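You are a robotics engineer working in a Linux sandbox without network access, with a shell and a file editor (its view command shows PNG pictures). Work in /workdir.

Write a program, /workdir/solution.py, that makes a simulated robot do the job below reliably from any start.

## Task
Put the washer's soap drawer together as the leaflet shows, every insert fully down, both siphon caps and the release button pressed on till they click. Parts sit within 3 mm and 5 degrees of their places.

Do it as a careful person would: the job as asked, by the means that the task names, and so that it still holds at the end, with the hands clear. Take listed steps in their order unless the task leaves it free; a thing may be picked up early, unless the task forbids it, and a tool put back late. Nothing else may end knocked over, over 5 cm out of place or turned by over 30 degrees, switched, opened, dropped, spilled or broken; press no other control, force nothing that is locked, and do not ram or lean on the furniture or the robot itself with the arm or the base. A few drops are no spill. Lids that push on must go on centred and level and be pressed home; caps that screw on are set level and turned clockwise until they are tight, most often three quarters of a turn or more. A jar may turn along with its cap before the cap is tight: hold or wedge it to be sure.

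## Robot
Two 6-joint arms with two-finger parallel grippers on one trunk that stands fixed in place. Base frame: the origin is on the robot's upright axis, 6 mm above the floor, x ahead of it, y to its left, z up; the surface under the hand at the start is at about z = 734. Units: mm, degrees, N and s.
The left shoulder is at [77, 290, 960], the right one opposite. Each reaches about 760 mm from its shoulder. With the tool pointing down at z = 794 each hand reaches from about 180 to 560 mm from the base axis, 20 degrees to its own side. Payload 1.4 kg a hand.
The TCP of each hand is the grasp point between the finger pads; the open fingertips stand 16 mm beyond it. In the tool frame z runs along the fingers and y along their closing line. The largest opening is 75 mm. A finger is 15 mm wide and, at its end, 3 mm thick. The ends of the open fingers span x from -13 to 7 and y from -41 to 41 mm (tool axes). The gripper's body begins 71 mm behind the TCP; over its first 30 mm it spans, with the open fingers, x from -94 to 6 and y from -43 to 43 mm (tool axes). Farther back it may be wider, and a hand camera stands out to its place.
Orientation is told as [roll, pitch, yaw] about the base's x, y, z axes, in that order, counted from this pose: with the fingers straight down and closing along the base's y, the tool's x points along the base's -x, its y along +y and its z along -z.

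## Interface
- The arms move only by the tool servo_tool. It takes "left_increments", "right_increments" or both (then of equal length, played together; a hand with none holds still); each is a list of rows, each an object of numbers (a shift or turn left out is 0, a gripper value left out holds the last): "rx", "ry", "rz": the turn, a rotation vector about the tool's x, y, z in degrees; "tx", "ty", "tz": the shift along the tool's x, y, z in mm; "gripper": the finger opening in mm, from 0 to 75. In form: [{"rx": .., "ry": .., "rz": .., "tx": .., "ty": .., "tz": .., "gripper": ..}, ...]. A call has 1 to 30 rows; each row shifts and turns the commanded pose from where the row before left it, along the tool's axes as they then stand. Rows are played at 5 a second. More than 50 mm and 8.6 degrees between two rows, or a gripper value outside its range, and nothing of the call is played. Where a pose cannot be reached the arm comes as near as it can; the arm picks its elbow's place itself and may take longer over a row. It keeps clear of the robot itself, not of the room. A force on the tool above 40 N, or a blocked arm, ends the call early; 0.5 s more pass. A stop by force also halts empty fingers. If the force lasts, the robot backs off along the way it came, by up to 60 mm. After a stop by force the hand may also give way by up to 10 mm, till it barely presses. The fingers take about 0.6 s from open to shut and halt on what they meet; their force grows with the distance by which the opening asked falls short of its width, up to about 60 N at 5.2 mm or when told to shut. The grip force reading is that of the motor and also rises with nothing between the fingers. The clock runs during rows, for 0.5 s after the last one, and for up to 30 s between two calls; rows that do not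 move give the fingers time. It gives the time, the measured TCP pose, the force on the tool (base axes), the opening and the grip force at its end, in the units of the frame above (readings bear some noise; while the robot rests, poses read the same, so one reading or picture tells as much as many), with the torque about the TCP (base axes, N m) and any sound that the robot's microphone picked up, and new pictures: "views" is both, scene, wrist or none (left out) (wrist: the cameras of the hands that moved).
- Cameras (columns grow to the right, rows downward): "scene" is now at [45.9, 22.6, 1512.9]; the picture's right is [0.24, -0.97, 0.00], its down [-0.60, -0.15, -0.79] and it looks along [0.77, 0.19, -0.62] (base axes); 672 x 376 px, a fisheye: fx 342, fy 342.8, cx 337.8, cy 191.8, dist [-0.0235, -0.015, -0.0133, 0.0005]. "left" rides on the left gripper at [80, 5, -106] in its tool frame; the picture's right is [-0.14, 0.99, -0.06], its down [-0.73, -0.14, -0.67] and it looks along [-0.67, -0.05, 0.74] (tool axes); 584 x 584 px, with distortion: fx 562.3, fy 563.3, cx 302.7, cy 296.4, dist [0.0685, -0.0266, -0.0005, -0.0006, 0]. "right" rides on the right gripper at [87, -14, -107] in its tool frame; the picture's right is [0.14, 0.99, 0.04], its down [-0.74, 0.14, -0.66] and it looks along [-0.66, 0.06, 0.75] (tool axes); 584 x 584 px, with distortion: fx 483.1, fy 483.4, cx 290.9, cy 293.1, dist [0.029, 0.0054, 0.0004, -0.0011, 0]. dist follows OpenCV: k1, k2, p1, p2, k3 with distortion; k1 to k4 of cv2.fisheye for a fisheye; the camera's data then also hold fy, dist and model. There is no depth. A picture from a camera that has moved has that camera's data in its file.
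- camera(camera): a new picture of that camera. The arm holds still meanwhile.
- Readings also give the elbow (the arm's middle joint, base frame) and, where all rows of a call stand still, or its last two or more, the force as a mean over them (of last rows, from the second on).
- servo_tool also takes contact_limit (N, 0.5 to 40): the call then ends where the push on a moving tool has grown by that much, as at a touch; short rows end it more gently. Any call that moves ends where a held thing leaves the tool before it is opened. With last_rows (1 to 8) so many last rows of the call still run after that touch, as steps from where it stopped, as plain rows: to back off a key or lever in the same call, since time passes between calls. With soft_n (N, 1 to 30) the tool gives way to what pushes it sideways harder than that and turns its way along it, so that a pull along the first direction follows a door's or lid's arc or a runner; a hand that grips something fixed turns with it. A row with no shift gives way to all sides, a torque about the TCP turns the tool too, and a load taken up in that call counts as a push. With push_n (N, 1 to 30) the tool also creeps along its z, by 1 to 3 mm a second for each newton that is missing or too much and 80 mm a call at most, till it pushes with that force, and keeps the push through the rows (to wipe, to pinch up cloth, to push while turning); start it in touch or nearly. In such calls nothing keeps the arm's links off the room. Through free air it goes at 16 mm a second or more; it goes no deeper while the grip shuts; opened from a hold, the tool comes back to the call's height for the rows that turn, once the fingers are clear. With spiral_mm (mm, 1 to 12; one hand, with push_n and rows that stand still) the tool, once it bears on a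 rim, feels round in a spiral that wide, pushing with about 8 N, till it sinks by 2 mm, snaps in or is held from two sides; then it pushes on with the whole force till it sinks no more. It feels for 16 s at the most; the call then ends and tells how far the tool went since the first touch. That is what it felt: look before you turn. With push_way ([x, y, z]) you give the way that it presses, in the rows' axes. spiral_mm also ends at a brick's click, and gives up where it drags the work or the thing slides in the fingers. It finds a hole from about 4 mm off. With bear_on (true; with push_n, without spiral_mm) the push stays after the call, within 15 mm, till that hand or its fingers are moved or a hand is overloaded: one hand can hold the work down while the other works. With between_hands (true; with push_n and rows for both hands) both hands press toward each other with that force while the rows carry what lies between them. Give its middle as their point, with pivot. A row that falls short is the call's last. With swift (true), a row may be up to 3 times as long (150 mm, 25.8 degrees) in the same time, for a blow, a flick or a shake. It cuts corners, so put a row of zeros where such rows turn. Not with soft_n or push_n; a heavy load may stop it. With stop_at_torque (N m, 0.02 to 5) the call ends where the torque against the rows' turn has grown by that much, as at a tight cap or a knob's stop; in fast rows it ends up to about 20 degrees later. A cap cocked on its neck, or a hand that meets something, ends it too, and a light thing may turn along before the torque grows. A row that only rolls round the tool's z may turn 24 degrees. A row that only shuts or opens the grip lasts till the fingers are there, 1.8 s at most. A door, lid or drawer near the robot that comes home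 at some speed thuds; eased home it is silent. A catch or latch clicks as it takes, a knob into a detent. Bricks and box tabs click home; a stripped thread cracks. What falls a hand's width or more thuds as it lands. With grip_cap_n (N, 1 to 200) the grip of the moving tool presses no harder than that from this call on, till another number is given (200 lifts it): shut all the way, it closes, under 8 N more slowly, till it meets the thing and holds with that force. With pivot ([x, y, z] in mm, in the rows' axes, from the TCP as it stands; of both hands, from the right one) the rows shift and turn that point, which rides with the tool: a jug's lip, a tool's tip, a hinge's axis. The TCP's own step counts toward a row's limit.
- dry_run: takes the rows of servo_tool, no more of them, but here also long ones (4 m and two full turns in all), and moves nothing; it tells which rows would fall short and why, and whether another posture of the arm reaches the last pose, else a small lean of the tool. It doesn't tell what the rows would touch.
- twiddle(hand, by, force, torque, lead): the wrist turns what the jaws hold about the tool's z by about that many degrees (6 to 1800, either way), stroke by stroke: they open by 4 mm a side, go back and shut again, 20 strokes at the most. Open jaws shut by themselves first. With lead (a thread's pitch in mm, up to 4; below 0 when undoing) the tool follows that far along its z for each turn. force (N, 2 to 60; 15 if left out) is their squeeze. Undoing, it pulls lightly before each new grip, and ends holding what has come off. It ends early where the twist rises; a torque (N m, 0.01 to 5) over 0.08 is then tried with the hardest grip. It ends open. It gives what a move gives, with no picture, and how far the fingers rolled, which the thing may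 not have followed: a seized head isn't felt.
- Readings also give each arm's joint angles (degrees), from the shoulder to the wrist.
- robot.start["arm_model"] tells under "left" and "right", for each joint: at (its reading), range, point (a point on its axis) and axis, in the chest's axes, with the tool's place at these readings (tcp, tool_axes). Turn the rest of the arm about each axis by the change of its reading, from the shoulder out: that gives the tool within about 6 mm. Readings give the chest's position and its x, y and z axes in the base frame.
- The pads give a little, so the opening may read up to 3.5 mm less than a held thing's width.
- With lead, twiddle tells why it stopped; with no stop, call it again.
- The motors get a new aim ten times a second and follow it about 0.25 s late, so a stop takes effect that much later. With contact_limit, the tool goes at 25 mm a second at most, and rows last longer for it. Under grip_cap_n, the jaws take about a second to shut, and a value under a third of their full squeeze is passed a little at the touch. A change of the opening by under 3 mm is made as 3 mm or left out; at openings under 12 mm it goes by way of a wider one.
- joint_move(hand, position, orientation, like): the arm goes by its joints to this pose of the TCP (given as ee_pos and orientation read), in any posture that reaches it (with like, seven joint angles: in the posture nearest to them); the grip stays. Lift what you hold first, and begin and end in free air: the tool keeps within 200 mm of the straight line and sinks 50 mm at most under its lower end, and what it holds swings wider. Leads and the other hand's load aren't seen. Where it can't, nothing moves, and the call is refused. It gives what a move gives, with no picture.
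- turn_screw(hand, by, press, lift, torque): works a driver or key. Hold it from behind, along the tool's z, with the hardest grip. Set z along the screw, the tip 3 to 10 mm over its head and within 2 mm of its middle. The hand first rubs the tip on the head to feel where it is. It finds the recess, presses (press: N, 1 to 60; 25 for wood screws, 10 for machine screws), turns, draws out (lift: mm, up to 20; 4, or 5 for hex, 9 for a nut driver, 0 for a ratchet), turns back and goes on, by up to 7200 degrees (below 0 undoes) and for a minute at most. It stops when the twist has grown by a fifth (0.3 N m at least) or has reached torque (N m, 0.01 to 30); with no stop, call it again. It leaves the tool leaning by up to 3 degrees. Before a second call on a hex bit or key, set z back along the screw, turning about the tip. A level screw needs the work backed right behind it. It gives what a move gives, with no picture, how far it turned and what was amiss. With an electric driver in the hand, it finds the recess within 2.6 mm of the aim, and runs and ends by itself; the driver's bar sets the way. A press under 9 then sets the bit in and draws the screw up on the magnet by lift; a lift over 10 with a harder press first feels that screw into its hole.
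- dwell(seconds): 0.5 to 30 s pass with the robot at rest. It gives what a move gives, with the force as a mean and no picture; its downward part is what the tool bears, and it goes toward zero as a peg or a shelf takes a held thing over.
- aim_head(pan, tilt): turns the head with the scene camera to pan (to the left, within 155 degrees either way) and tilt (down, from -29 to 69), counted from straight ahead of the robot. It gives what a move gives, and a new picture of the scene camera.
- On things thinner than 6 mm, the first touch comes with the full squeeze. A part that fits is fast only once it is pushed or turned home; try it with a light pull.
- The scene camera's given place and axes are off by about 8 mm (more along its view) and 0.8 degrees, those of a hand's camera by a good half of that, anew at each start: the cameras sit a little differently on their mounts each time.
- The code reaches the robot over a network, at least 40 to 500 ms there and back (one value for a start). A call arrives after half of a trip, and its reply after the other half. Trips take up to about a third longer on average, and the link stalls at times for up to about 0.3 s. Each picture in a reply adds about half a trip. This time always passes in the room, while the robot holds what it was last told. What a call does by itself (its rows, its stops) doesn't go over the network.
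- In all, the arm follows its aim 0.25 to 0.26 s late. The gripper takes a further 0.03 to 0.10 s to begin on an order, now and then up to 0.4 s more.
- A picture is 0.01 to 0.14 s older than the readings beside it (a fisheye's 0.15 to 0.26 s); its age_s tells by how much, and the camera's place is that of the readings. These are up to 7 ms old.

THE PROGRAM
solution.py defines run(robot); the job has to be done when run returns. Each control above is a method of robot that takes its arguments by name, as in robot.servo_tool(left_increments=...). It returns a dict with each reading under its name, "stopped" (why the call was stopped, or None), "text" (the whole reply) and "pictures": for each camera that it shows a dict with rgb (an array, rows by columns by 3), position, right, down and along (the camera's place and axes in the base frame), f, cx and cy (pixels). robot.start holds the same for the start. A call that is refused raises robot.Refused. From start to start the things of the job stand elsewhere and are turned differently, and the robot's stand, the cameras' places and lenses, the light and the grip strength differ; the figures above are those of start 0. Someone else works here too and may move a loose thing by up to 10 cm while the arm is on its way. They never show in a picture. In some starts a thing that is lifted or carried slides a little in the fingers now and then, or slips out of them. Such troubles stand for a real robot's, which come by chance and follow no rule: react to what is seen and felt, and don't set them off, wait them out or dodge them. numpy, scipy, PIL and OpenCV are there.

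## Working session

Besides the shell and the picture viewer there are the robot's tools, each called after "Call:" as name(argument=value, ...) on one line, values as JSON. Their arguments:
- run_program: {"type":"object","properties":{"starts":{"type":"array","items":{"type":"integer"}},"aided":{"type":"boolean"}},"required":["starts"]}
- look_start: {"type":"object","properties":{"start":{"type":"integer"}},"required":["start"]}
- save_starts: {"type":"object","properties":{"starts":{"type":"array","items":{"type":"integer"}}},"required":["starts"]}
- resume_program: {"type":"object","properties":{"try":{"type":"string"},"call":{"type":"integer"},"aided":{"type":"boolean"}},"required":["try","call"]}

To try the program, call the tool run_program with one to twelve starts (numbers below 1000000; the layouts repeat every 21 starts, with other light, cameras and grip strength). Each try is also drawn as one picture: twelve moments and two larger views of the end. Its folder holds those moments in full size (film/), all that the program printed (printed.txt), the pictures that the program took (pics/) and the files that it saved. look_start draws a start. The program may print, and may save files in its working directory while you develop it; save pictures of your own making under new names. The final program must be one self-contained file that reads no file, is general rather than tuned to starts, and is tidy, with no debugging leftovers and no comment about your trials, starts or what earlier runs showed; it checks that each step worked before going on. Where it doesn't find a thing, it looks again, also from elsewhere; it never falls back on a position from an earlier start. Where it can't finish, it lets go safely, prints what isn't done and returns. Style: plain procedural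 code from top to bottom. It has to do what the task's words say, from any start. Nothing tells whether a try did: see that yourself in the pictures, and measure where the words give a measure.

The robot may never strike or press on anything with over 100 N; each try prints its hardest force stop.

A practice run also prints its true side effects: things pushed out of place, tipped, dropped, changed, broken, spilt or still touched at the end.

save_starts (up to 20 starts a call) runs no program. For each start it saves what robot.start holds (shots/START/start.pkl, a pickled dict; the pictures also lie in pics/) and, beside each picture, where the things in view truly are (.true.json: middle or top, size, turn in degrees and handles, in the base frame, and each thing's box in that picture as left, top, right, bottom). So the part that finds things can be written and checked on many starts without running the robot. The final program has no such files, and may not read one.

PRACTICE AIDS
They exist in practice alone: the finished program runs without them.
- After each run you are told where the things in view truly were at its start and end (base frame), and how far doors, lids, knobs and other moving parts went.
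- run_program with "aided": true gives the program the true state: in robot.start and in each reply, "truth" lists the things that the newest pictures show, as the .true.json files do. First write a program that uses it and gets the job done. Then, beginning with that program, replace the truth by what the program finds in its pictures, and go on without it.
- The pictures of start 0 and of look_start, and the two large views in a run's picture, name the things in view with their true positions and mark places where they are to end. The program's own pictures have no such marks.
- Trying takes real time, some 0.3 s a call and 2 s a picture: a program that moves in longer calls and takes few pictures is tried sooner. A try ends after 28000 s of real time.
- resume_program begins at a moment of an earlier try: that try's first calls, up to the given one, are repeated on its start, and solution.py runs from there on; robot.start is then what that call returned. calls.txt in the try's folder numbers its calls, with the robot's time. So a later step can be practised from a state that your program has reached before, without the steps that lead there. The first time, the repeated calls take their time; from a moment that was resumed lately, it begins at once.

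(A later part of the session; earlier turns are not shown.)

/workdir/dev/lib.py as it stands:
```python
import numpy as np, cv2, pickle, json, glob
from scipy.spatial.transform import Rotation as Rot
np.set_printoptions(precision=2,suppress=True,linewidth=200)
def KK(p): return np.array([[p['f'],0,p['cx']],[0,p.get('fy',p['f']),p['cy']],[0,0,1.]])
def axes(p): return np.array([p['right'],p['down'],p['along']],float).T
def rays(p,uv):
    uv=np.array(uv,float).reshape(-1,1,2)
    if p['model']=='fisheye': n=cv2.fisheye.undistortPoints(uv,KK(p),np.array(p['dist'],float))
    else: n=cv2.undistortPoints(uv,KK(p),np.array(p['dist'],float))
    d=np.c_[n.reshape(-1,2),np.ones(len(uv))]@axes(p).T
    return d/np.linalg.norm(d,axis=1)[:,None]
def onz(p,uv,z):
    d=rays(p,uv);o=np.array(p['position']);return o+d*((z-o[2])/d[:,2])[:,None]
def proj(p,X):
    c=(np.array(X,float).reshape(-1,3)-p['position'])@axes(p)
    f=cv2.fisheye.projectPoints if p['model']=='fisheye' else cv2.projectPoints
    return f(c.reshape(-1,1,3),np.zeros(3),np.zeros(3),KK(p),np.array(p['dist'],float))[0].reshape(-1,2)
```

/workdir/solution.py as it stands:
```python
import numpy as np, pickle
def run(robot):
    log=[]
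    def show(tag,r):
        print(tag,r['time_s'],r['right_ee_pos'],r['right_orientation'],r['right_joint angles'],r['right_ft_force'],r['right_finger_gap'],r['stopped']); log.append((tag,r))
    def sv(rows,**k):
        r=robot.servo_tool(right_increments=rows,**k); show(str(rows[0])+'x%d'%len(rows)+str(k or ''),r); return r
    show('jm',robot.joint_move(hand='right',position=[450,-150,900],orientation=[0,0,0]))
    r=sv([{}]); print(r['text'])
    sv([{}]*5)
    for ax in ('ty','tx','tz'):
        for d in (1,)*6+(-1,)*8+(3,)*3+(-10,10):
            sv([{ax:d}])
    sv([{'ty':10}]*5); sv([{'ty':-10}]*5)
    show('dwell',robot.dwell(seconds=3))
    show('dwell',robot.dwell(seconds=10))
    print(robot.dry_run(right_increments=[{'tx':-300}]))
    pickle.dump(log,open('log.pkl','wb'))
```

```bash
cd /workdir; cat runs/005*/printed.txt | grep -v "^left\|^chest" | cut -c1-170 | head -60
```

```text
jm 1.4 [445.8, -144.5, 901.4] [0.4, -0.2, 3.5] [20.1, 44.3, 0.0, 61.1, 74.3, 89.7, 16.6] [-5.3, -1.3, -1.0] 75.0 None
{}x1 2.2 [448.8, -148.5, 902.7] [0.5, -0.4, 0.8] [19.3, 44.3, 0.0, 60.7, 74.5, 89.7, 18.5] [-3.6, -1.5, -1.6] 75.0 None
time_s: 2.2
right_ee_pos: [448.8, -148.5, 902.7]
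right_orientation: [0.5, -0.4, 0.8]
right_ft_force: [-3.6, -1.5, -1.6]
right_mean force: [-4.27, -1.25, -1.1]
right_torque: [0.04, 0.0, 0.11]
right_finger_gap: 75.0
right_finger_force: 0.1
right_joint angles: [19.3, 44.3, 0.0, 60.7, 74.5, 89.7, 18.5]
right_elbow: [252.9, -232.9, 1148.9]
right joints allow a turn about the tool's z of: [100.0, -140.0]
head pan, tilt: [13.8, 38.0]
{}x5 3.8 [448.8, -148.5, 902.7] [0.5, -0.4, 0.7] [19.3, 44.3, 0.0, 60.7, 74.5, 89.7, 18.5] [-4.6, -2.2, -0.8] 75.0 None
{'ty': 1}x1 4.6 [448.7, -148.1, 902.7] [0.5, -0.4, 0.7] [19.3, 44.3, 0.0, 60.7, 74.4, 89.7, 18.6] [-4.1, -1.7, -0.2] 75.0 None
{'ty': 1}x1 5.4 [448.7, -147.8, 902.5] [0.5, -0.4, 0.6] [19.3, 44.3, 0.0, 60.7, 74.4, 89.7, 18.7] [-5.2, -1.7, -0.2] 75.0 None
{'ty': 1}x1 6.2 [449.7, -146.7, 904.3] [0.6, -0.7, 0.6] [19.4, 44.3, 0.0, 60.2, 74.6, 89.7, 18.8] [-5.3, -2.3, -1.3] 75.0 None
{'ty': 1}x1 7.2 [449.7, -146.4, 905.5] [0.6, -0.7, 0.5] [19.5, 44.3, 0.0, 60.0, 74.8, 89.7, 18.9] [-6.1, -2.3, -0.7] 75.0 None
{'ty': 1}x1 8.0 [449.8, -145.2, 905.8] [0.6, -0.7, 0.5] [19.6, 44.4, 0.0, 59.8, 74.9, 89.7, 19.1] [-5.5, -2.1, -1.1] 75.0 None
{'ty': 1}x1 8.8 [449.5, -145.1, 905.4] [0.6, -0.6, 0.4] [19.6, 44.5, 0.0, 59.8, 74.9, 89.7, 19.2] [-5.6, -3.2, -1.7] 75.0 None
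{'ty': -1}x1 9.6 [449.6, -145.3, 905.4] [0.6, -0.6, 0.4] [19.6, 44.5, 0.0, 59.8, 75.0, 89.7, 19.2] [-6.4, -2.5, -1.2] 75.0 None
{'ty': -1}x1 10.4 [450.0, -145.5, 905.4] [0.6, -0.7, 0.3] [19.5, 44.5, 0.0, 59.8, 74.9, 89.7, 19.2] [-5.1, -1.9, -0.7] 75.0 None
{'ty': -1}x1 11.2 [450.0, -145.8, 905.5] [0.6, -0.7, 0.3] [19.4, 44.5, 0.0, 59.8, 74.9, 89.7, 19.2] [-3.9, -0.9, -0.8] 75.0 None
{'ty': -1}x1 12.0 [450.1, -146.5, 905.3] [0.6, -0.7, 0.2] [19.4, 44.5, 0.0, 59.8, 74.9, 89.7, 19.1] [-3.2, -1.1, -0.9] 75.0 None
{'ty': -1}x1 12.8 [450.2, -146.8, 905.3] [0.6, -0.7, 0.2] [19.3, 44.5, 0.0, 59.8, 74.9, 89.7, 19.1] [-5.0, -0.9, 0.2] 75.0 None
{'ty': -1}x1 13.6 [450.7, -147.4, 905.3] [0.6, -0.7, 0.1] [19.3, 44.5, 0.0, 59.8, 74.9, 89.7, 19.1] [-3.6, -0.3, 0.4] 75.0 None
{'ty': -1}x1 14.4 [450.7, -147.5, 905.4] [0.6, -0.7, 0.1] [19.2, 44.5, 0.0, 59.8, 74.9, 89.7, 19.1] [-2.1, -0.2, 0.9] 75.0 None
{'ty': -1}x1 15.2 [450.7, -147.6, 905.4] [0.6, -0.7, 0.1] [19.2, 44.5, 0.0, 59.8, 74.9, 89.7, 19.1] [-1.3, -0.4, 0.3] 75.0 None
{'ty': 3}x1 16.0 [450.6, -146.9, 905.4] [0.6, -0.7, 0.2] [19.3, 44.5, 0.0, 59.8, 74.9, 89.7, 19.1] [-1.9, -0.7, 1.0] 75.0 None
{'ty': 3}x1 16.8 [449.7, -145.7, 905.4] [0.6, -0.6, 0.3] [19.5, 44.5, 0.0, 59.8, 74.9, 89.7, 19.2] [-5.3, -2.4, -1.0] 75.0 None
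{'ty': 3}x1 17.6 [449.3, -145.0, 904.8] [0.6, -0.6, 0.3] [19.6, 44.6, 0.0, 59.8, 74.9, 89.7, 19.2] [-6.1, -2.1, -0.9] 75.0 None
{'ty': -10}x1 18.4 [450.2, -147.4, 904.4] [0.5, -0.5, 0.0] [19.2, 44.6, 0.0, 59.9, 74.9, 89.7, 19.2] [1.9, 1.8, 1.2] 75.0 None
{'ty': 10}x1 19.1 [448.9, -145.9, 904.1] [0.5, -0.4, 0.2] [19.5, 44.6, 0.0, 60.0, 75.0, 89.7, 19.3] [-5.7, -2.7, -1.8] 75.0 None
{'tx': 1}x1 19.9 [448.7, -145.0, 904.4] [0.5, -0.4, 0.2] [19.6, 44.6, 0.0, 60.0, 75.0, 89.7, 19.4] [-5.4, -3.0, -1.1] 75.0 None
{'tx': 1}x1 20.7 [448.8, -145.0, 904.4] [0.5, -0.4, 0.2] [19.6, 44.6, 0.0, 59.9, 74.9, 89.7, 19.4] [-2.8, -1.2, 0.1] 75.0 None
{'tx': 1}x1 21.5 [448.8, -144.4, 904.3] [0.5, -0.5, 0.2] [19.7, 44.6, 0.0, 59.9, 74.9, 89.7, 19.5] [0.4, 0.1, 0.6] 75.0 None
{'tx': 1}x1 22.3 [448.2, -144.1, 903.5] [0.5, -0.3, 0.2] [19.7, 44.6, 0.0, 60.1, 74.9, 89.7, 19.5] [3.0, 0.4, 2.4] 75.0 None
{'tx': 1}x1 23.1 [447.0, -144.4, 902.2] [0.4, -0.1, 0.2] [19.7, 44.6, 0.0, 60.5, 74.8, 89.7, 19.6] [3.3, 0.0, 1.0] 75.0 None
{'tx': 1}x1 23.9 [445.3, -145.1, 899.8] [0.2, 0.3, 0.2] [19.7, 44.5, 0.0, 61.1, 74.6, 89.7, 19.6] [3.3, 0.8, 0.0] 75.0 None
{'tx': -1}x1 24.8 [445.4, -145.1, 899.8] [0.2, 0.3, 0.2] [19.7, 44.5, 0.0, 61.1, 74.6, 89.7, 19.6] [1.4, 0.6, 0.5] 75.0 None
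{'tx': -1}x1 25.6 [445.3, -145.1, 899.7] [0.2, 0.3, 0.2] [19.7, 44.6, 0.0, 61.1, 74.6, 89.7, 19.6] [-0.7, -0.2, 0.3] 75.0 None
{'tx': -1}x1 26.4 [445.2, -145.3, 899.7] [0.2, 0.4, 0.2] [19.7, 44.6, 0.0, 61.1, 74.6, 89.7, 19.5] [-2.2, -0.1, -0.3] 75.0 None
{'tx': -1}x1 27.2 [445.6, -145.2, 900.1] [0.3, 0.3, 0.2] [19.7, 44.6, 0.0, 61.0, 74.6, 89.7, 19.5] [-4.7, -1.7, -1.0] 75.0 None
{'tx': -1}x1 27.9 [449.4, -144.2, 904.4] [0.6, -0.6, 0.2] [19.7, 44.6, 0.0, 59.9, 74.8, 89.7, 19.5] [-6.2, -2.1, -1.3] 75.0 None
{'tx': -1}x1 28.8 [449.2, -144.3, 904.8] [0.5, -0.5, 0.2] [19.7, 44.6, 0.0, 59.8, 75.0, 89.7, 19.5] [-7.1, -2.7, -1.1] 75.0 None
{'tx': -1}x1 29.6 [450.5, -143.8, 905.2] [0.6, -0.7, 0.1] [19.7, 44.7, 0.0, 59.4, 75.0, 89.7, 19.5] [-5.6, -2.1, -1.4] 75.0 None
{'tx': -1}x1 30.3 [451.8, -143.5, 905.6] [0.6, -0.7, 0.1] [19.7, 45.1, 0.0, 58.6, 75.4, 89.7, 19.5] [-6.2, -1.8, -1.7] 75.0 None
{'tx': 3}x1 31.1 [451.9, -143.0, 905.8] [0.6, -0.8, 0.2] [19.7, 45.1, 0.0, 58.5, 75.4, 89.7, 19.5] [0.7, 0.3, 0.8] 75.0 None
{'tx': 3}x1 32.0 [446.5, -144.9, 900.6] [0.2, 0.5, 0.2] [19.7, 45.1, 0.0, 59.9, 75.3, 89.7, 19.5] [2.9, 0.5, 2.0] 75.0 None
{'tx': 3}x1 32.9 [443.1, -145.8, 895.0] [-0.1, 1.2, 0.2] [19.7, 45.1, 0.0, 61.4, 74.6, 89.7, 19.6] [5.0, 1.5, 1.6] 75.0 None
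{'tx': -10}x1 33.7 [453.4, -143.2, 905.1] [0.8, -1.1, 0.1] [19.6, 45.1, 0.0, 58.6, 74.9, 89.7, 19.5] [-5.5, -2.2, -1.5] 75.0 None
{'tx': 10}x1 34.5 [441.4, -146.2, 893.3] [-0.2, 1.6, 0.2] [19.8, 45.1, 0.0, 61.8, 74.6, 89.7, 19.6] [4.3, 0.6, 0.4] 75.0 None
{'tz': 1}x1 35.2 [442.9, -145.3, 892.6] [-0.1, 1.2, 0.2] [19.8, 45.1, 0.0, 61.9, 74.1, 89.7, 19.6] [4.9, 1.3, 1.3] 75.0 None
{'tz': 1}x1 36.0 [443.4, -145.1, 892.1] [0.0, 1.1, 0.2] [19.8, 45.1, 0.0, 62.0, 73.9, 89.7, 19.6] [5.7, 1.0, 0.8] 75.0 None
{'tz': 1}x1 36.9 [443.5, -145.2, 891.9] [0.0, 1.1, 0.2] [19.8, 45.1, 0.0, 62.0, 73.9, 89.7, 19.6] [4.2, 0.8, 1.2] 75.0 None
{'tz': 1}x1 37.6 [444.1, -144.8, 891.9] [0.0, 0.9, 0.2] [19.8, 45.1, 0.0, 62.0, 73.7, 89.7, 19.6] [4.9, 1.6, 0.7] 75.0 None
{'tz': 1}x1 38.4 [442.4, -144.5, 888.9] [-0.1, 1.2, 0.2] [19.9, 45.1, 0.0, 62.7, 73.3, 89.7, 19.7] [4.9, 0.9, 0.6] 75.0 None
{'tz': 1}x1 39.2 [442.8, -144.2, 888.8] [0.0, 1.1, 0.2] [19.9, 45.1, 0.0, 62.7, 73.2, 89.7, 19.7] [6.1, 1.6, 0.2] 75.0 None
{'tz': -1}x1 40.0 [442.8, -144.2, 888.8] [0.0, 1.1, 0.2] [19.9, 45.1, 0.0, 62.7, 73.2, 89.7, 19.7] [5.6, 1.2, 1.1] 75.0 None
```

```bash
cd /workdir; mkdir -p src; cat > src/a_kin.py <<'E'
import cv2
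import numpy as np
from scipy import ndimage
from scipy.spatial.transform import Rotation

# ---------------------------------------------------------------------------
# Poses (4 x 4 matrices; mm and degrees) and the arms' kinematics
# ---------------------------------------------------------------------------
X, Y, Z = np.eye(3)
HANDS = ("left", "right")
SIDE = {"left": 1.0, "right": -1.0}
DOWN = np.diag([-1.0, 1.0, -1.0])
JOINT_LOW = np.array([-140.0, -88.0, 2.0, -88.0, -88.0, -118.0])
JOINT_HIGH = np.array([140.0, 118.0, 175.0, 88.0, 88.0, 118.0])
WRIST_IN_TOOL = np.array([-44.0, 0.0, -166.3])
inv = np.linalg.inv
norm = np.linalg.norm


def unit(v):
    v = np.asarray(v, float)
    return v / np.maximum(norm(v, axis=-1, keepdims=True), 1e-12)


def turn(vector):
    """Rotation matrix of a rotation vector in degrees."""
    return cv2.Rodrigues(np.radians(np.asarray(vector, float)))[0]


def turn_vector(rotation):
    return Rotation.from_matrix(rotation[:3, :3]).as_rotvec(degrees=True)


def angle_between(a, b):
    return float(np.degrees(np.arccos(np.clip(unit(a) @ unit(b), -1, 1))))


def turn_onto(a, b):
    """The smallest rotation that takes direction a to direction b."""
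    axis = np.cross(a, b)
    if norm(axis) < 1e-9:
        axis = np.cross(a, X if abs(unit(a)[0]) < 0.9 else Y)
    return turn(unit(axis) * angle_between(a, b))


def pose(position=(0, 0, 0), rotation=None):
    result = np.eye(4)
    result[:3, 3] = position
    if rotation is not None:
        result[:3, :3] = rotation
    return result


def apply(transform, points):
    return np.asarray(points, float) @ transform[:3, :3].T + transform[:3, 3]


def shifted(transform, vector):
    return pose(vector) @ transform


def forward(hand, q):
    """Tool pose for six joint angles, each counted about the base's own axes."""
    heading = turn(Z * q[0])
    upper = heading @ turn(Y * q[1])
    fore = heading @ turn(Y * (q[1] + q[2] - 90))
    wrist = heading @ turn(Y * (q[1] + q[2] + q[3] - 180))
    rotation = wrist @ turn(X * q[4]) @ turn(Z * q[5]) @ DOWN
    position = (np.array([60, 300 * SIDE[hand], 960]) + heading @ (20, 0, 0) + upper @ (0, 0, 264)
                + fore @ (245, 0, 60) + wrist @ (0, 0, -74) - rotation @ WRIST_IN_TOOL)
    return pose(position, rotation)


def inverse(hand, tools):
    """Joint angles for one tool pose or a stack of them; NaN beyond the arm's length."""
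    rotation = tools[..., :3, :3]
    w = tools[..., :3, 3] + rotation @ WRIST_IN_TOOL - (60, 300 * SIDE[hand], 960)
    heading = np.arctan2(w[..., 1], w[..., 0])
    c, s = np.cos(heading)[..., None], np.sin(heading)[..., None]
    m = rotation @ DOWN
    ahead, left, up = c * m[..., 0, :] + s * m[..., 1, :], c * m[..., 1, :] - s * m[..., 0, :], m[..., 2, :]
    pitch = np.arctan2(ahead[..., 2], up[..., 2])
    sway = -np.arcsin(np.clip(left[..., 2], -1, 1))
    roll = np.arctan2(left[..., 0], left[..., 1])
    out = np.hypot(w[..., 0], w[..., 1]) - 20 + 74 * np.sin(pitch)
    high = w[..., 2] + 74 * np.cos(pitch)
    fore = np.hypot(245, 60)
    cosine = (out ** 2 + high ** 2 - 264 ** 2 - fore ** 2) / (2 * 264 * fore)
    bend = np.arccos(np.where(np.abs(cosine) <= 1, cosine, np.nan))
    shoulder = np.arctan2(out, high) - np.arctan2(fore * np.sin(bend), 264 + fore * np.cos(bend))
    elbow = bend + np.arctan2(60, 245)
    return np.degrees(np.stack([heading, shoulder, elbow, pitch + np.pi - shoulder - elbow, sway, roll], -1))


def read_pose(reply, hand):
    rotation = Rotation.from_euler("xyz", reply[hand + "_orientation"], degrees=True).as_matrix()
    return pose(reply[hand + "_ee_pos"], rotation @ DOWN)


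def jacobian(hand, q):
    """Shift (mm) and turn (degrees) of the tool for one degree of each joint."""
    here = forward(hand, q)
    columns = []
    for step in np.eye(6) * 0.01:
        there = forward(hand, q + step)
        columns.append(np.r_[there[:3, 3] - here[:3, 3], turn_vector(there @ inv(here))] / 0.01)
    return np.array(columns).T


E
cat > dev/k1.py <<'E'
import pickle
exec(open('src/a_kin.py').read())
np.set_printoptions(precision=2,suppress=True,linewidth=200)
L=pickle.load(open('runs/005_start0/log.pkl','rb'))
C=pose([450,-150,900],DOWN);E=[];TAU=[]
for tag,r in L:
    if tag[0]=='{':
        row,n=tag.split('}x');row=eval(row+'}')
        for i in range(int(n)):C=C@pose([row.get(k,0) for k in('tx','ty','tz')])
    q=inverse('right',read_pose(r,'right'));qc=inverse('right',C)
    J=jacobian('right',q);J[:3]*=180/np.pi/1000
    tau=J.T@np.r_[r['right_ft_force'],r['right_torque']]
    E.append(qc-q);TAU.append(tau)
    if len(E)%4==1:print(tag,q,r['right_joint angles'],qc-q,tau)
E=np.array(E);TAU=np.array(TAU)
for j in range(6):
    k=np.polyfit(np.radians(E[1:,j]),TAU[1:,j],1);print(k,np.std(TAU[1:,j]-np.polyval(k,np.radians(E[1:,j]))),E[1:,j].min(),E[1:,j].max())
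E
python3 dev/k1.py
```

```text
jm [ 20.09  44.33  61.02  74.34   0.33 -16.59] [20.1, 44.3, 0.0, 61.1, 74.3, 89.7, 16.6] [-1.02  0.78 -1.    0.53 -0.33 -2.48] [0.39 0.66 1.5  1.21 0.08 0.11]
{'ty': 1}x1 [ 19.31  44.31  60.78  74.38   0.35 -18.71] [19.3, 44.3, 0.0, 60.7, 74.4, 89.7, 18.7] [-0.01  1.   -1.1   0.64 -0.35 -0.59] [0.23 0.37 1.37 1.29 0.05 0.17]
{'ty': 1}x1 [ 19.57  44.49  59.77  74.98   0.37 -19.16] [19.6, 44.5, 0.0, 59.8, 74.9, 89.7, 19.2] [ 0.21  1.22 -0.8   0.34 -0.37 -0.61] [-0.35  0.98  1.86  1.42 -0.21  0.17]
{'ty': -1}x1 [ 19.37  44.38  59.96  74.8    0.34 -19.17] [19.4, 44.5, 0.0, 59.8, 74.9, 89.7, 19.1] [-0.07  0.92 -0.28  0.22 -0.34 -0.13] [ 0.11  0.53  1.    0.77 -0.    0.1 ]
{'ty': -1}x1 [ 19.21  44.44  59.84  74.86   0.34 -19.11] [19.2, 44.5, 0.0, 59.8, 74.9, 89.7, 19.1] [-0.38  0.47  0.52 -0.14 -0.34  0.28] [ 0.04 -0.05  0.26  0.33  0.06  0.02]
{'ty': -10}x1 [ 19.25  44.59  59.84  74.94   0.31 -19.25] [19.2, 44.6, 0.0, 59.9, 74.9, 89.7, 19.2] [-0.54  0.23  0.69 -0.28 -0.31  0.54] [ 0.42 -0.58 -0.81 -0.5   0.23 -0.07]
{'tx': 1}x1 [ 19.68  44.51  60.    74.85   0.3  -19.48] [19.7, 44.6, 0.0, 59.9, 74.9, 89.7, 19.5] [ 0.33  0.45  0.28 -0.09 -0.3  -0.53] [ 0.04 -0.24 -0.21 -0.06  0.04  0.05]
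{'tx': -1}x1 [ 19.75  44.59  61.02  74.6    0.29 -19.55] [19.7, 44.5, 0.0, 61.1, 74.6, 89.7, 19.6] [ 0.35 -0.19  0.22 -0.25 -0.29 -0.55] [ 0.06 -0.28 -0.47 -0.33  0.05  0.02]
{'tx': -1}x1 [ 19.66  44.54  59.91  74.78   0.37 -19.46] [19.7, 44.6, 0.0, 59.9, 74.8, 89.7, 19.5] [ 0.27  0.99 -0.62  0.4  -0.37 -0.47] [0.19 0.84 1.83 1.48 0.01 0.13]
{'tx': 3}x1 [ 19.72  45.14  58.52  75.39   0.3  -19.52] [19.7, 45.1, 0.0, 58.5, 75.4, 89.7, 19.5] [ 0.21  0.39  0.76 -0.2  -0.3  -0.41] [-0.01 -0.34 -0.33 -0.13  0.06 -0.03]
{'tx': 10}x1 [ 19.77  45.14  61.79  74.65   0.35 -19.56] [19.8, 45.1, 0.0, 61.8, 74.6, 89.7, 19.6] [ 0.42 -1.28  0.4  -0.69 -0.35 -0.63] [-0.36 -0.44 -1.15 -0.99 -0.12  0.04]
{'tz': 1}x1 [ 19.84  45.15  61.96  73.74   0.3  -19.63] [19.8, 45.1, 0.0, 62.0, 73.7, 89.7, 19.6] [ 0.35 -1.24  1.05 -0.66 -0.3  -0.55] [-0.15 -0.6  -1.43 -1.18  0.01 -0.07]
{'tz': -1}x1 [ 19.94  45.14  62.79  73.24   0.31 -19.74] [19.9, 45.1, 0.0, 62.8, 73.3, 89.7, 19.7] [ 0.24 -1.23  0.22 -0.16 -0.31 -0.45] [-0.49 -0.14 -0.94 -0.97 -0.17  0.01]
{'tz': -1}x1 [ 19.94  45.18  62.7   73.6    0.32 -19.74] [19.9, 45.1, 0.0, 62.8, 73.5, 89.7, 19.7] [ 0.25 -1.32 -0.51  0.35 -0.32 -0.45] [-0.15  0.53  0.28 -0.08 -0.07  0.04]
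{'tz': 3}x1 [ 19.93  45.14  62.81  73.62   0.35 -19.72] [19.9, 45.1, 0.0, 62.8, 73.6, 89.7, 19.7] [ 0.26 -1.23  0.2  -0.54 -0.35 -0.47] [-0.42 -0.32 -0.83 -0.69 -0.12  0.04]
{'ty': 10}x5 [ 25.73  48.51  54.21  76.21   0.38 -25.13] [25.7, 48.5, 0.0, 54.2, 76.2, 89.6, 25.1] [ 0.13  1.52 -1.32  0.87 -0.38 -0.74] [ 0.14  1.13  1.94  1.52 -0.03  0.18]
[-39.02   0.06] 0.1909021520963036 -0.5414134411115796 0.4298918915130727
[22.62  0.09] 0.4757383050713058 -1.5682088232150733 1.6037641596648697
[-90.9   -0.05] 0.6588359372059984 -1.473604218466491 1.0501111086492685
[107.32   0.09] 0.6364175902704454 -0.7966115111144774 1.1737096747835096
[78.07  0.45] 0.09021128558052516 -0.3871320989553115 -0.2775412467749552
[-8.42 -0.01] 0.06707457057942826 -0.7354669610567974 0.8713612669554536
```

```bash
cd /workdir; cat > dev/x_photo.py <<'E'
import pickle
CMD={};LOG=[]
def rows_for(hand,poses):
    rows=[]
    for T in poses:
        d=inv(CMD[hand])@T;rv=turn_vector(d)
        rows.append(dict(zip(('tx','ty','tz','rx','ry','rz'),map(float,np.r_[d[:3,3],rv]))));CMD[hand]=T
    return rows
def go(robot,hand,T,gap=None,views='wrist',tag=''):
    q0=inverse(hand,CMD[hand]);q1=inverse(hand,T)
    n=2
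    while True:
        P=[forward(hand,q0+(q1-q0)*s) for s in np.linspace(0,1,n+1)]
        D=[inv(a)@b for a,b in zip(P,P[1:])]
        if max(norm(d[:3,3]) for d in D)<35 and max(norm(turn_vector(d)) for d in D)<8: break
        n+=1
    rows=rows_for(hand,P[1:])+[{} for _ in range(3)]
    if gap is not None: rows[0]['gripper']=gap
    for i in range(0,len(rows),30):
        r=robot.servo_tool(**{hand+'_increments':rows[i:i+30]},views=views if i+30>=len(rows) else 'none')
        if r['stopped']: print('STOP',r['text']); raise RuntimeError
    LOG.append((tag,hand,T,r)); return r
def look(robot,hand,pt,dist,yaw,pitch,tag,roll=0):
    R=turn(Z*yaw)@turn(Y*pitch)@turn(X*roll)@DOWN
    d=unit([-0.50,0,0.87])
    T=pose(np.array(pt)-R@(np.array([83,0,-105])+d*dist),R)
    q=inverse(hand,T)
    pts=apply(T,[[0,41,16],[0,-41,16],[-94,45,-71],[-94,-45,-71],[110,0,-110],[-90,0,-260],[-44,50,-260],[-44,-50,-260]])
    if not(np.all(q>JOINT_LOW+4) and np.all(q<JOINT_HIGH-4) and q[2]>25) or pts[:,2].min()<(835 if tag not in('cap','button','grille') else 800) or (pts[:,0]-640-(pts[:,2]-733)*0.45).max()>0:
        print('skip',tag,hand,yaw,pitch,q.round(),pts[:,2].min());return
    mid=shifted(CMD[hand],Z*max(0,890-CMD[hand][2,3]))
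    if np.isfinite(inverse(hand,mid)).all() and inverse(hand,mid)[3]<86: go(robot,hand,mid,views='none')
    mid=shifted(T,Z*max(0,890-T[2,3]))
    if np.isfinite(inverse(hand,mid)).all() and inverse(hand,mid)[3]<86: go(robot,hand,mid,views='none')
    go(robot,hand,T,tag=tag)
def run(robot):
  try:
    for h in HANDS:
        robot.joint_move(hand=h,position=[270,450*SIDE[h],980],orientation=[0,0,0]);CMD[h]=pose([270,450*SIDE[h],980],DOWN)
    LOG.append(('scene','scene',None,robot.aim_head(pan=-5,tilt=58)))
    D=pose([450,-14,745],turn(Z*-86))
    h='right'
    for x,dist,yaw,pitch in [(0,330,0,10),(0,300,90,10),(60,240,0,20),(60,230,45,0),(100,230,90,0),(100,240,135,0),(0,230,0,0),(60,250,-45,0),(-60,240,0,10),(-60,240,90,-10),(120,280,90,-30)]:
        look(robot,h,apply(D,[x,0,30]),dist,yaw,pitch,'drawer')
    for yaw,pitch,dist in [(13,25,215),(-77,25,215),(13,-20,270),(-77,-20,270),(55,0,220)]: look(robot,h,[394,-291,780],dist,yaw,pitch,'strainer')
    for yaw,pitch,dist in [(18,15,215),(-72,0,215),(18,-25,240),(90,-25,240)]: look(robot,h,[547,-324,755],dist,yaw,pitch,'grille')
    for yaw,pitch,dist in [(18,15,210),(30,-30,260)]: look(robot,h,[466,-212,752],dist,yaw,pitch,'button')
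    go(robot,h,pose([270,-450,980],DOWN),views='none')
    h='left'
    for x,dist,yaw,pitch in [(0,330,0,10),(-100,230,-90,0),(-100,230,-90,25),(-110,230,0,25),(-110,230,-45,0),(-110,240,-135,0),(-120,280,-90,-30),(30,240,-90,0)]:
        look(robot,h,apply(D,[x,0,30]),dist,yaw,pitch,'drawer')
    for yaw,pitch,dist in [(-41,20,240),(-41,-20,280),(49,20,240),(110,-10,260),(100,15,240),(0,0,240)]: look(robot,h,[520,337,780],dist,yaw,pitch,'panel')
    for yaw,pitch,dist in [(-105,-20,270),(-15,25,230),(-15,-20,270),(75,-10,250)]: look(robot,h,[420,195,776],dist,yaw,pitch,'gate')
    for yaw,pitch,dist in [(-86,-10,270),(4,20,230),(90,-15,260),(-57,-10,260)]: look(robot,h,[515,215,776],dist,yaw,pitch,'divider')
    for g in (60,45,30,16,8,0,75): go(robot,h,pose([450,-0,880],turn(Z*-30)@DOWN),gap=g,tag='fingers')
  finally:
    pickle.dump(LOG,open('log.pkl','wb'))
E
cat src/a_kin.py dev/x_photo.py > solution.py
```

```text
(no output)
```

Call:
run_program(starts=[0], aided=true)

```text
start 0: the simulator could not run this start; take another
```

```bash
cd /workdir; cat >> dev/lib.py <<'E'
def bright(rgb,g=0.6): return (255*(rgb/255.)**g).astype(np.uint8)
def montage(ims,n=3,path='/tmp/m.png',scale=1):
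    ims=[cv2.resize(i,None,fx=scale,fy=scale,interpolation=cv2.INTER_AREA if scale<1 else cv2.INTER_CUBIC) for i in ims]
    H=max(i.shape[0] for i in ims);W=max(i.shape[1] for i in ims)
    ims=[cv2.copyMakeBorder(i,0,H-i.shape[0],0,W-i.shape[1],0) for i in ims]
    while len(ims)%n: ims.append(np.zeros_like(ims[0]))
    cv2.imwrite(path,np.vstack([np.hstack(ims[i:i+n]) for i in range(0,len(ims),n)])[:,:,::-1])
def label(im,t):
    im=np.ascontiguousarray(im);cv2.putText(im,str(t),(5,22),0,0.7,(255,255,0),2);return im
E
python3 -c "
import sys;sys.path.insert(0,'dev')
from lib import *
L=[l for l in pickle.load(open('runs/006_start0/log.pkl','rb')) if l[0]]
print([(i,l[0],l[1]) for i,l in enumerate(L)])
I=[(l[0],label(bright(l[3]['pictures'][l[1]]['rgb'])[::-1,::-1],i)) for i,l in enumerate(L)]
d=[i for t,i in I if t=='drawer']
montage(d[:9]);montage(d[9:],path='/tmp/m2.png')
"
```

```text
Traceback (most recent call last):
  File "<string>", line 4, in <module>
    L=[l for l in pickle.load(open('runs/006_start0/log.pkl','rb')) if l[0]]
                              ~~~~^^^^^^^^^^^^^^^^^^^^^^^^^^^^^^^^
FileNotFoundError: [Errno 2] No such file or directory: 'runs/006_start0/log.pkl'
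```

View /tmp/m.png

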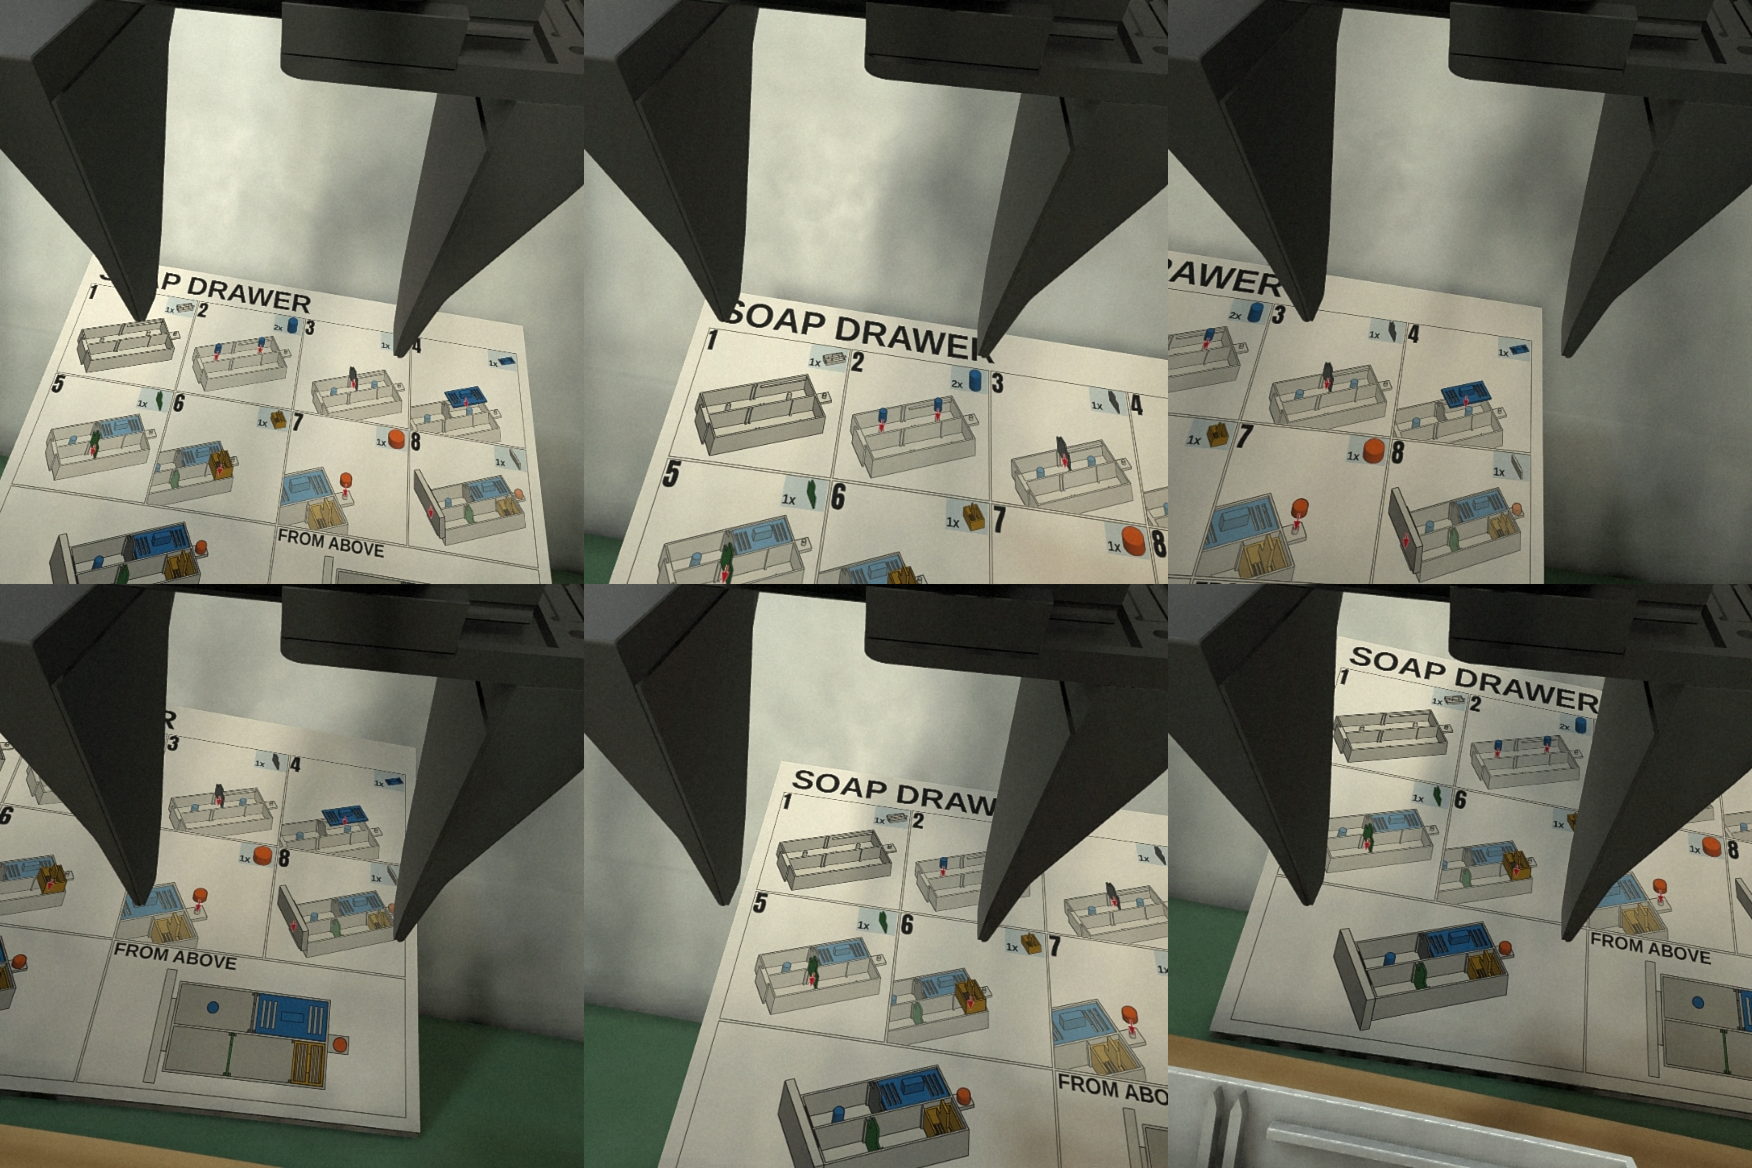

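View /tmp/m2.png

```text
The path /tmp/m2.png does not exist. Please provide a valid path.
```

```bash
cd /workdir; ls runs runs/006* 2>/dev/null | head; cat > /tmp/t.py <<'E'
import faulthandler; faulthandler.dump_traceback_later(20,exit=True)
exec(open('/workdir/solution.py').read())
class R:
    def __getattr__(s,n): return lambda **k: {'stopped':None}
print(inverse('left',pose([450,-0,880],turn(Z*-30)@DOWN)),flush=True)
run(R())
E
cd /tmp; timeout 60 python3 -u t.py 2>&1 | tail -40
```

```text
runs:
002_start1
004_start0
005_start0
006_start0

runs/006_start0:
pics
printed.txt
solution.py
[-36.94871819          nan          nan          nan  -0.
   6.94871819]
skip drawer right 0 10 [ 35.  nan  nan  nan   6. -34.] 951.7469496721064
skip drawer right 90 10 [39. nan nan nan -8. 50.] 923.5359054418393
skip drawer right 0 20 [ 25.  nan  nan  nan   8. -23.] 869.3454556890692
skip drawer right 0 10 [ 38.  nan  nan  nan   6. -38.] 867.113816981305
skip strainer right 13 25 [ 5. 56. 59. 91. -4.  8.] 849.4779932335483
skip grille right 18 15 [ 0. nan nan nan -5. 17.] 824.4248454705566
skip grille right 90 -25 [-15.  66.  36.  85.  24. 107.] 818.4615031177727
skip button right 18 15 [13. 69. 35. 91. -1.  5.] 816.5926628846255
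skip drawer left 0 10 [-37.  nan  nan  nan  -6.  37.] 951.7469496721064
skip drawer left -90 25 [-41.  nan  nan  nan  19. -46.] 859.4234735490921
skip drawer left 0 25 [-22.  nan  nan  nan  -9.  20.] 859.4234735490921
skip drawer left -90 0 [-42.  nan  nan  nan  -0. -48.] 862.0833465564042
skip panel left -41 20 [ -3.  nan  nan  nan  12. -36.] 874.3454556890692
skip panel left 49 20 [ 12.  nan  nan  nan -12.  35.] 874.3454556890692
skip gate left -15 25 [-16.  nan  nan  nan  -0.   1.] 860.4234735490921
skip divider left 4 20 [-8. nan nan nan -4. 11.] 860.4939584098945
skip divider left 90 -15 [-20.  56.  44.  85.  14. 110.] 864.8164646230013
Timeout (0:00:20)!
Thread 0x00007fd6c9ad4780 (most recent call first):
  File "<string>", line 68 in forward
  File "<string>", line 122 in go
  File "<string>", line 164 in run
  File "/tmp/t.py", line 6 in <module>
```

```bash
cd /workdir; ls runs/006_start0/pics | wc -l; python3 - <<'E'
s=open('dev/x_photo.py').read()
s=s.replace("    n=2\n    while True:","    assert np.isfinite(q0+q1).all()\n    for n in range(2,100):").replace("        n+=1\n","")
s=s.replace("pose([450,-0,880],turn(Z*-30)@DOWN)","pose([440,30,870],turn(Z*-30)@turn(Y*-10)@DOWN)")
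s=s.replace("def run(robot):\n","def run(robot):\n  import faulthandler,os; faulthandler.dump_traceback_later(600,exit=True,file=open('hang.txt','w'))\n")
s=s.replace("(0,330,0,10),(0,300,90,10),(60,240,0,20)","(0,330,20,-10),(0,300,90,-10),(60,240,30,10)").replace("(-60,240,0,10),(-60,240,90,-10)","(-60,240,0,-10),(-60,240,90,-10)")
s=s.replace("(0,330,0,10),(-100,230,-90,0),(-100,230,-90,25),(-110,230,0,25)","(0,330,-20,-10),(-100,230,-90,0),(-100,230,-90,12),(-110,230,0,12)").replace("(30,240,-90,0)","(30,240,-90,-15)")
s=s.replace("(-41,20,240)","(-41,5,240)").replace("(49,20,240)","(49,5,240)").replace("(-15,25,230)","(-15,12,230)").replace("(4,20,230)","(4,5,230)").replace("(13,25,215)","(13,15,215)").replace("(18,15,215)","(18,0,215)").replace("(18,15,210)","(18,5,210)")
open('dev/x_photo.py','w').write(s)
E
cat src/a_kin.py dev/x_photo.py > solution.py; cd /tmp; timeout 60 python3 -u t.py 2>&1 | tail -40
```

```text
62
[-36.94871819          nan          nan          nan  -0.
   6.94871819]
skip drawer right 30 10 [30. nan nan nan -0.  0.] 867.113816981305
skip grille right 90 -25 [-15.  66.  36.  85.  24. 107.] 818.4615031177727
skip drawer left 0 12 [-24.  63.  36.  92.  -5.  24.] 858.2707999902876
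skip divider left 4 5 [-10.  61.  37.  86.  -1.  14.] 856.8694038406392
skip divider left 90 -15 [-20.  56.  44.  85.  14. 110.] 864.8164646230013
```

Call:
run_program(starts=[0], aided=true)

```text
start 0: the program ran to its end; ended at 267 s after 126 calls; force stops 0; side effects: none; picture: runs/007_start0/film.png
truly, at the start (base frame, mm): grey divider middle [515.0, 223.0, 776.0], turned -86.0 degrees; green liquid gate middle [420.0, 195.0, 776.0], turned -105.0 degrees; yellow strainer middle [394.0, -291.0, 776.0], turned 13.0 degrees; blue grille middle [547.0, -324.0, 757.0], turned 18.0 degrees; front panel middle [520.0, 337.0, 778.0], turned 139.0 degrees; blue siphon cap middle [489.0, 191.0, 753.0], turned 123.0 degrees; blue siphon cap middle [555.0, -238.0, 753.0], turned -161.0 degrees; orange release button middle [466.0, -212.0, 752.0], turned -131.0 degrees; soap drawer middle [450.0, -14.0, 769.0], turned -86.0 degrees; drawer work board middle [489.0, 0.0, 746.0], turned -86.0 degrees
truly, at the end (base frame, mm): grey divider middle [515.0, 223.0, 776.0], turned -86.0 degrees; green liquid gate middle [420.0, 195.0, 776.0], turned -105.0 degrees; yellow strainer middle [394.0, -291.0, 776.0], turned 13.0 degrees; blue grille middle [547.0, -324.0, 757.0], turned 18.0 degrees; blue siphon cap middle [489.0, 191.0, 753.0], turned 123.0 degrees; blue siphon cap middle [555.0, -238.0, 753.0], turned -161.0 degrees; orange release button middle [466.0, -212.0, 752.0], turned -131.0 degrees; soap drawer middle [450.0, -14.0, 769.0], turned -86.0 degrees; drawer work board middle [489.0, 0.0, 746.0], turned -86.0 degrees; soap drawer leaflet middle [753.0, -112.0, 866.0], turned -81.0 degrees
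skip drawer right 30 10 [30. nan nan nan -0.  0.] 867.113816981305
skip grille right 90 -25 [-15.  66.  36.  85.  24. 107.] 818.4615031177727
skip drawer left 0 12 [-24.  63.  36.  92.  -5.  24.] 858.2707999902876
skip divider left 4 5 [-10.  61.  37.  86.  -1.  14.] 856.8694038406392
skip divider left 90 -15 [-20.  56.  44.  85.  14. 110.] 864.8164646230013
```

```bash
cd /workdir; rm /tmp/m.png; python3 -c "
import sys;sys.path.insert(0,'dev')
from lib import *
L=[l for l in pickle.load(open('runs/007_start0/log.pkl','rb')) if l[0]]
print([(i,l[0],l[1][0]) for i,l in enumerate(L)])
I=[(l[0],label(bright(l[3]['pictures'][l[1]]['rgb'])[::-1,::-1],i)) for i,l in enumerate(L)]
d=[i for t,i in I if t=='drawer']
montage(d[:9]);montage(d[9:],path='/tmp/m2.png')
"
```

```text
[(0, 'scene', 's'), (1, 'drawer', 'r'), (2, 'drawer', 'r'), (3, 'drawer', 'r'), (4, 'drawer', 'r'), (5, 'drawer', 'r'), (6, 'drawer', 'r'), (7, 'drawer', 'r'), (8, 'drawer', 'r'), (9, 'drawer', 'r'), (10, 'drawer', 'r'), (11, 'strainer', 'r'), (12, 'strainer', 'r'), (13, 'strainer', 'r'), (14, 'strainer', 'r'), (15, 'strainer', 'r'), (16, 'grille', 'r'), (17, 'grille', 'r'), (18, 'grille', 'r'), (19, 'button', 'r'), (20, 'button', 'r'), (21, 'drawer', 'l'), (22, 'drawer', 'l'), (23, 'drawer', 'l'), (24, 'drawer', 'l'), (25, 'drawer', 'l'), (26, 'drawer', 'l'), (27, 'drawer', 'l'), (28, 'panel', 'l'), (29, 'panel', 'l'), (30, 'panel', 'l'), (31, 'panel', 'l'), (32, 'panel', 'l'), (33, 'panel', 'l'), (34, 'gate', 'l'), (35, 'gate', 'l'), (36, 'gate', 'l'), (37, 'gate', 'l'), (38, 'divider', 'l'), (39, 'divider', 'l'), (40, 'fingers', 'l'), (41, 'fingers', 'l'), (42, 'fingers', 'l'), (43, 'fingers', 'l'), (44, 'fingers', 'l'), (45, 'fingers', 'l'), (46, 'fingers', 'l')]
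```

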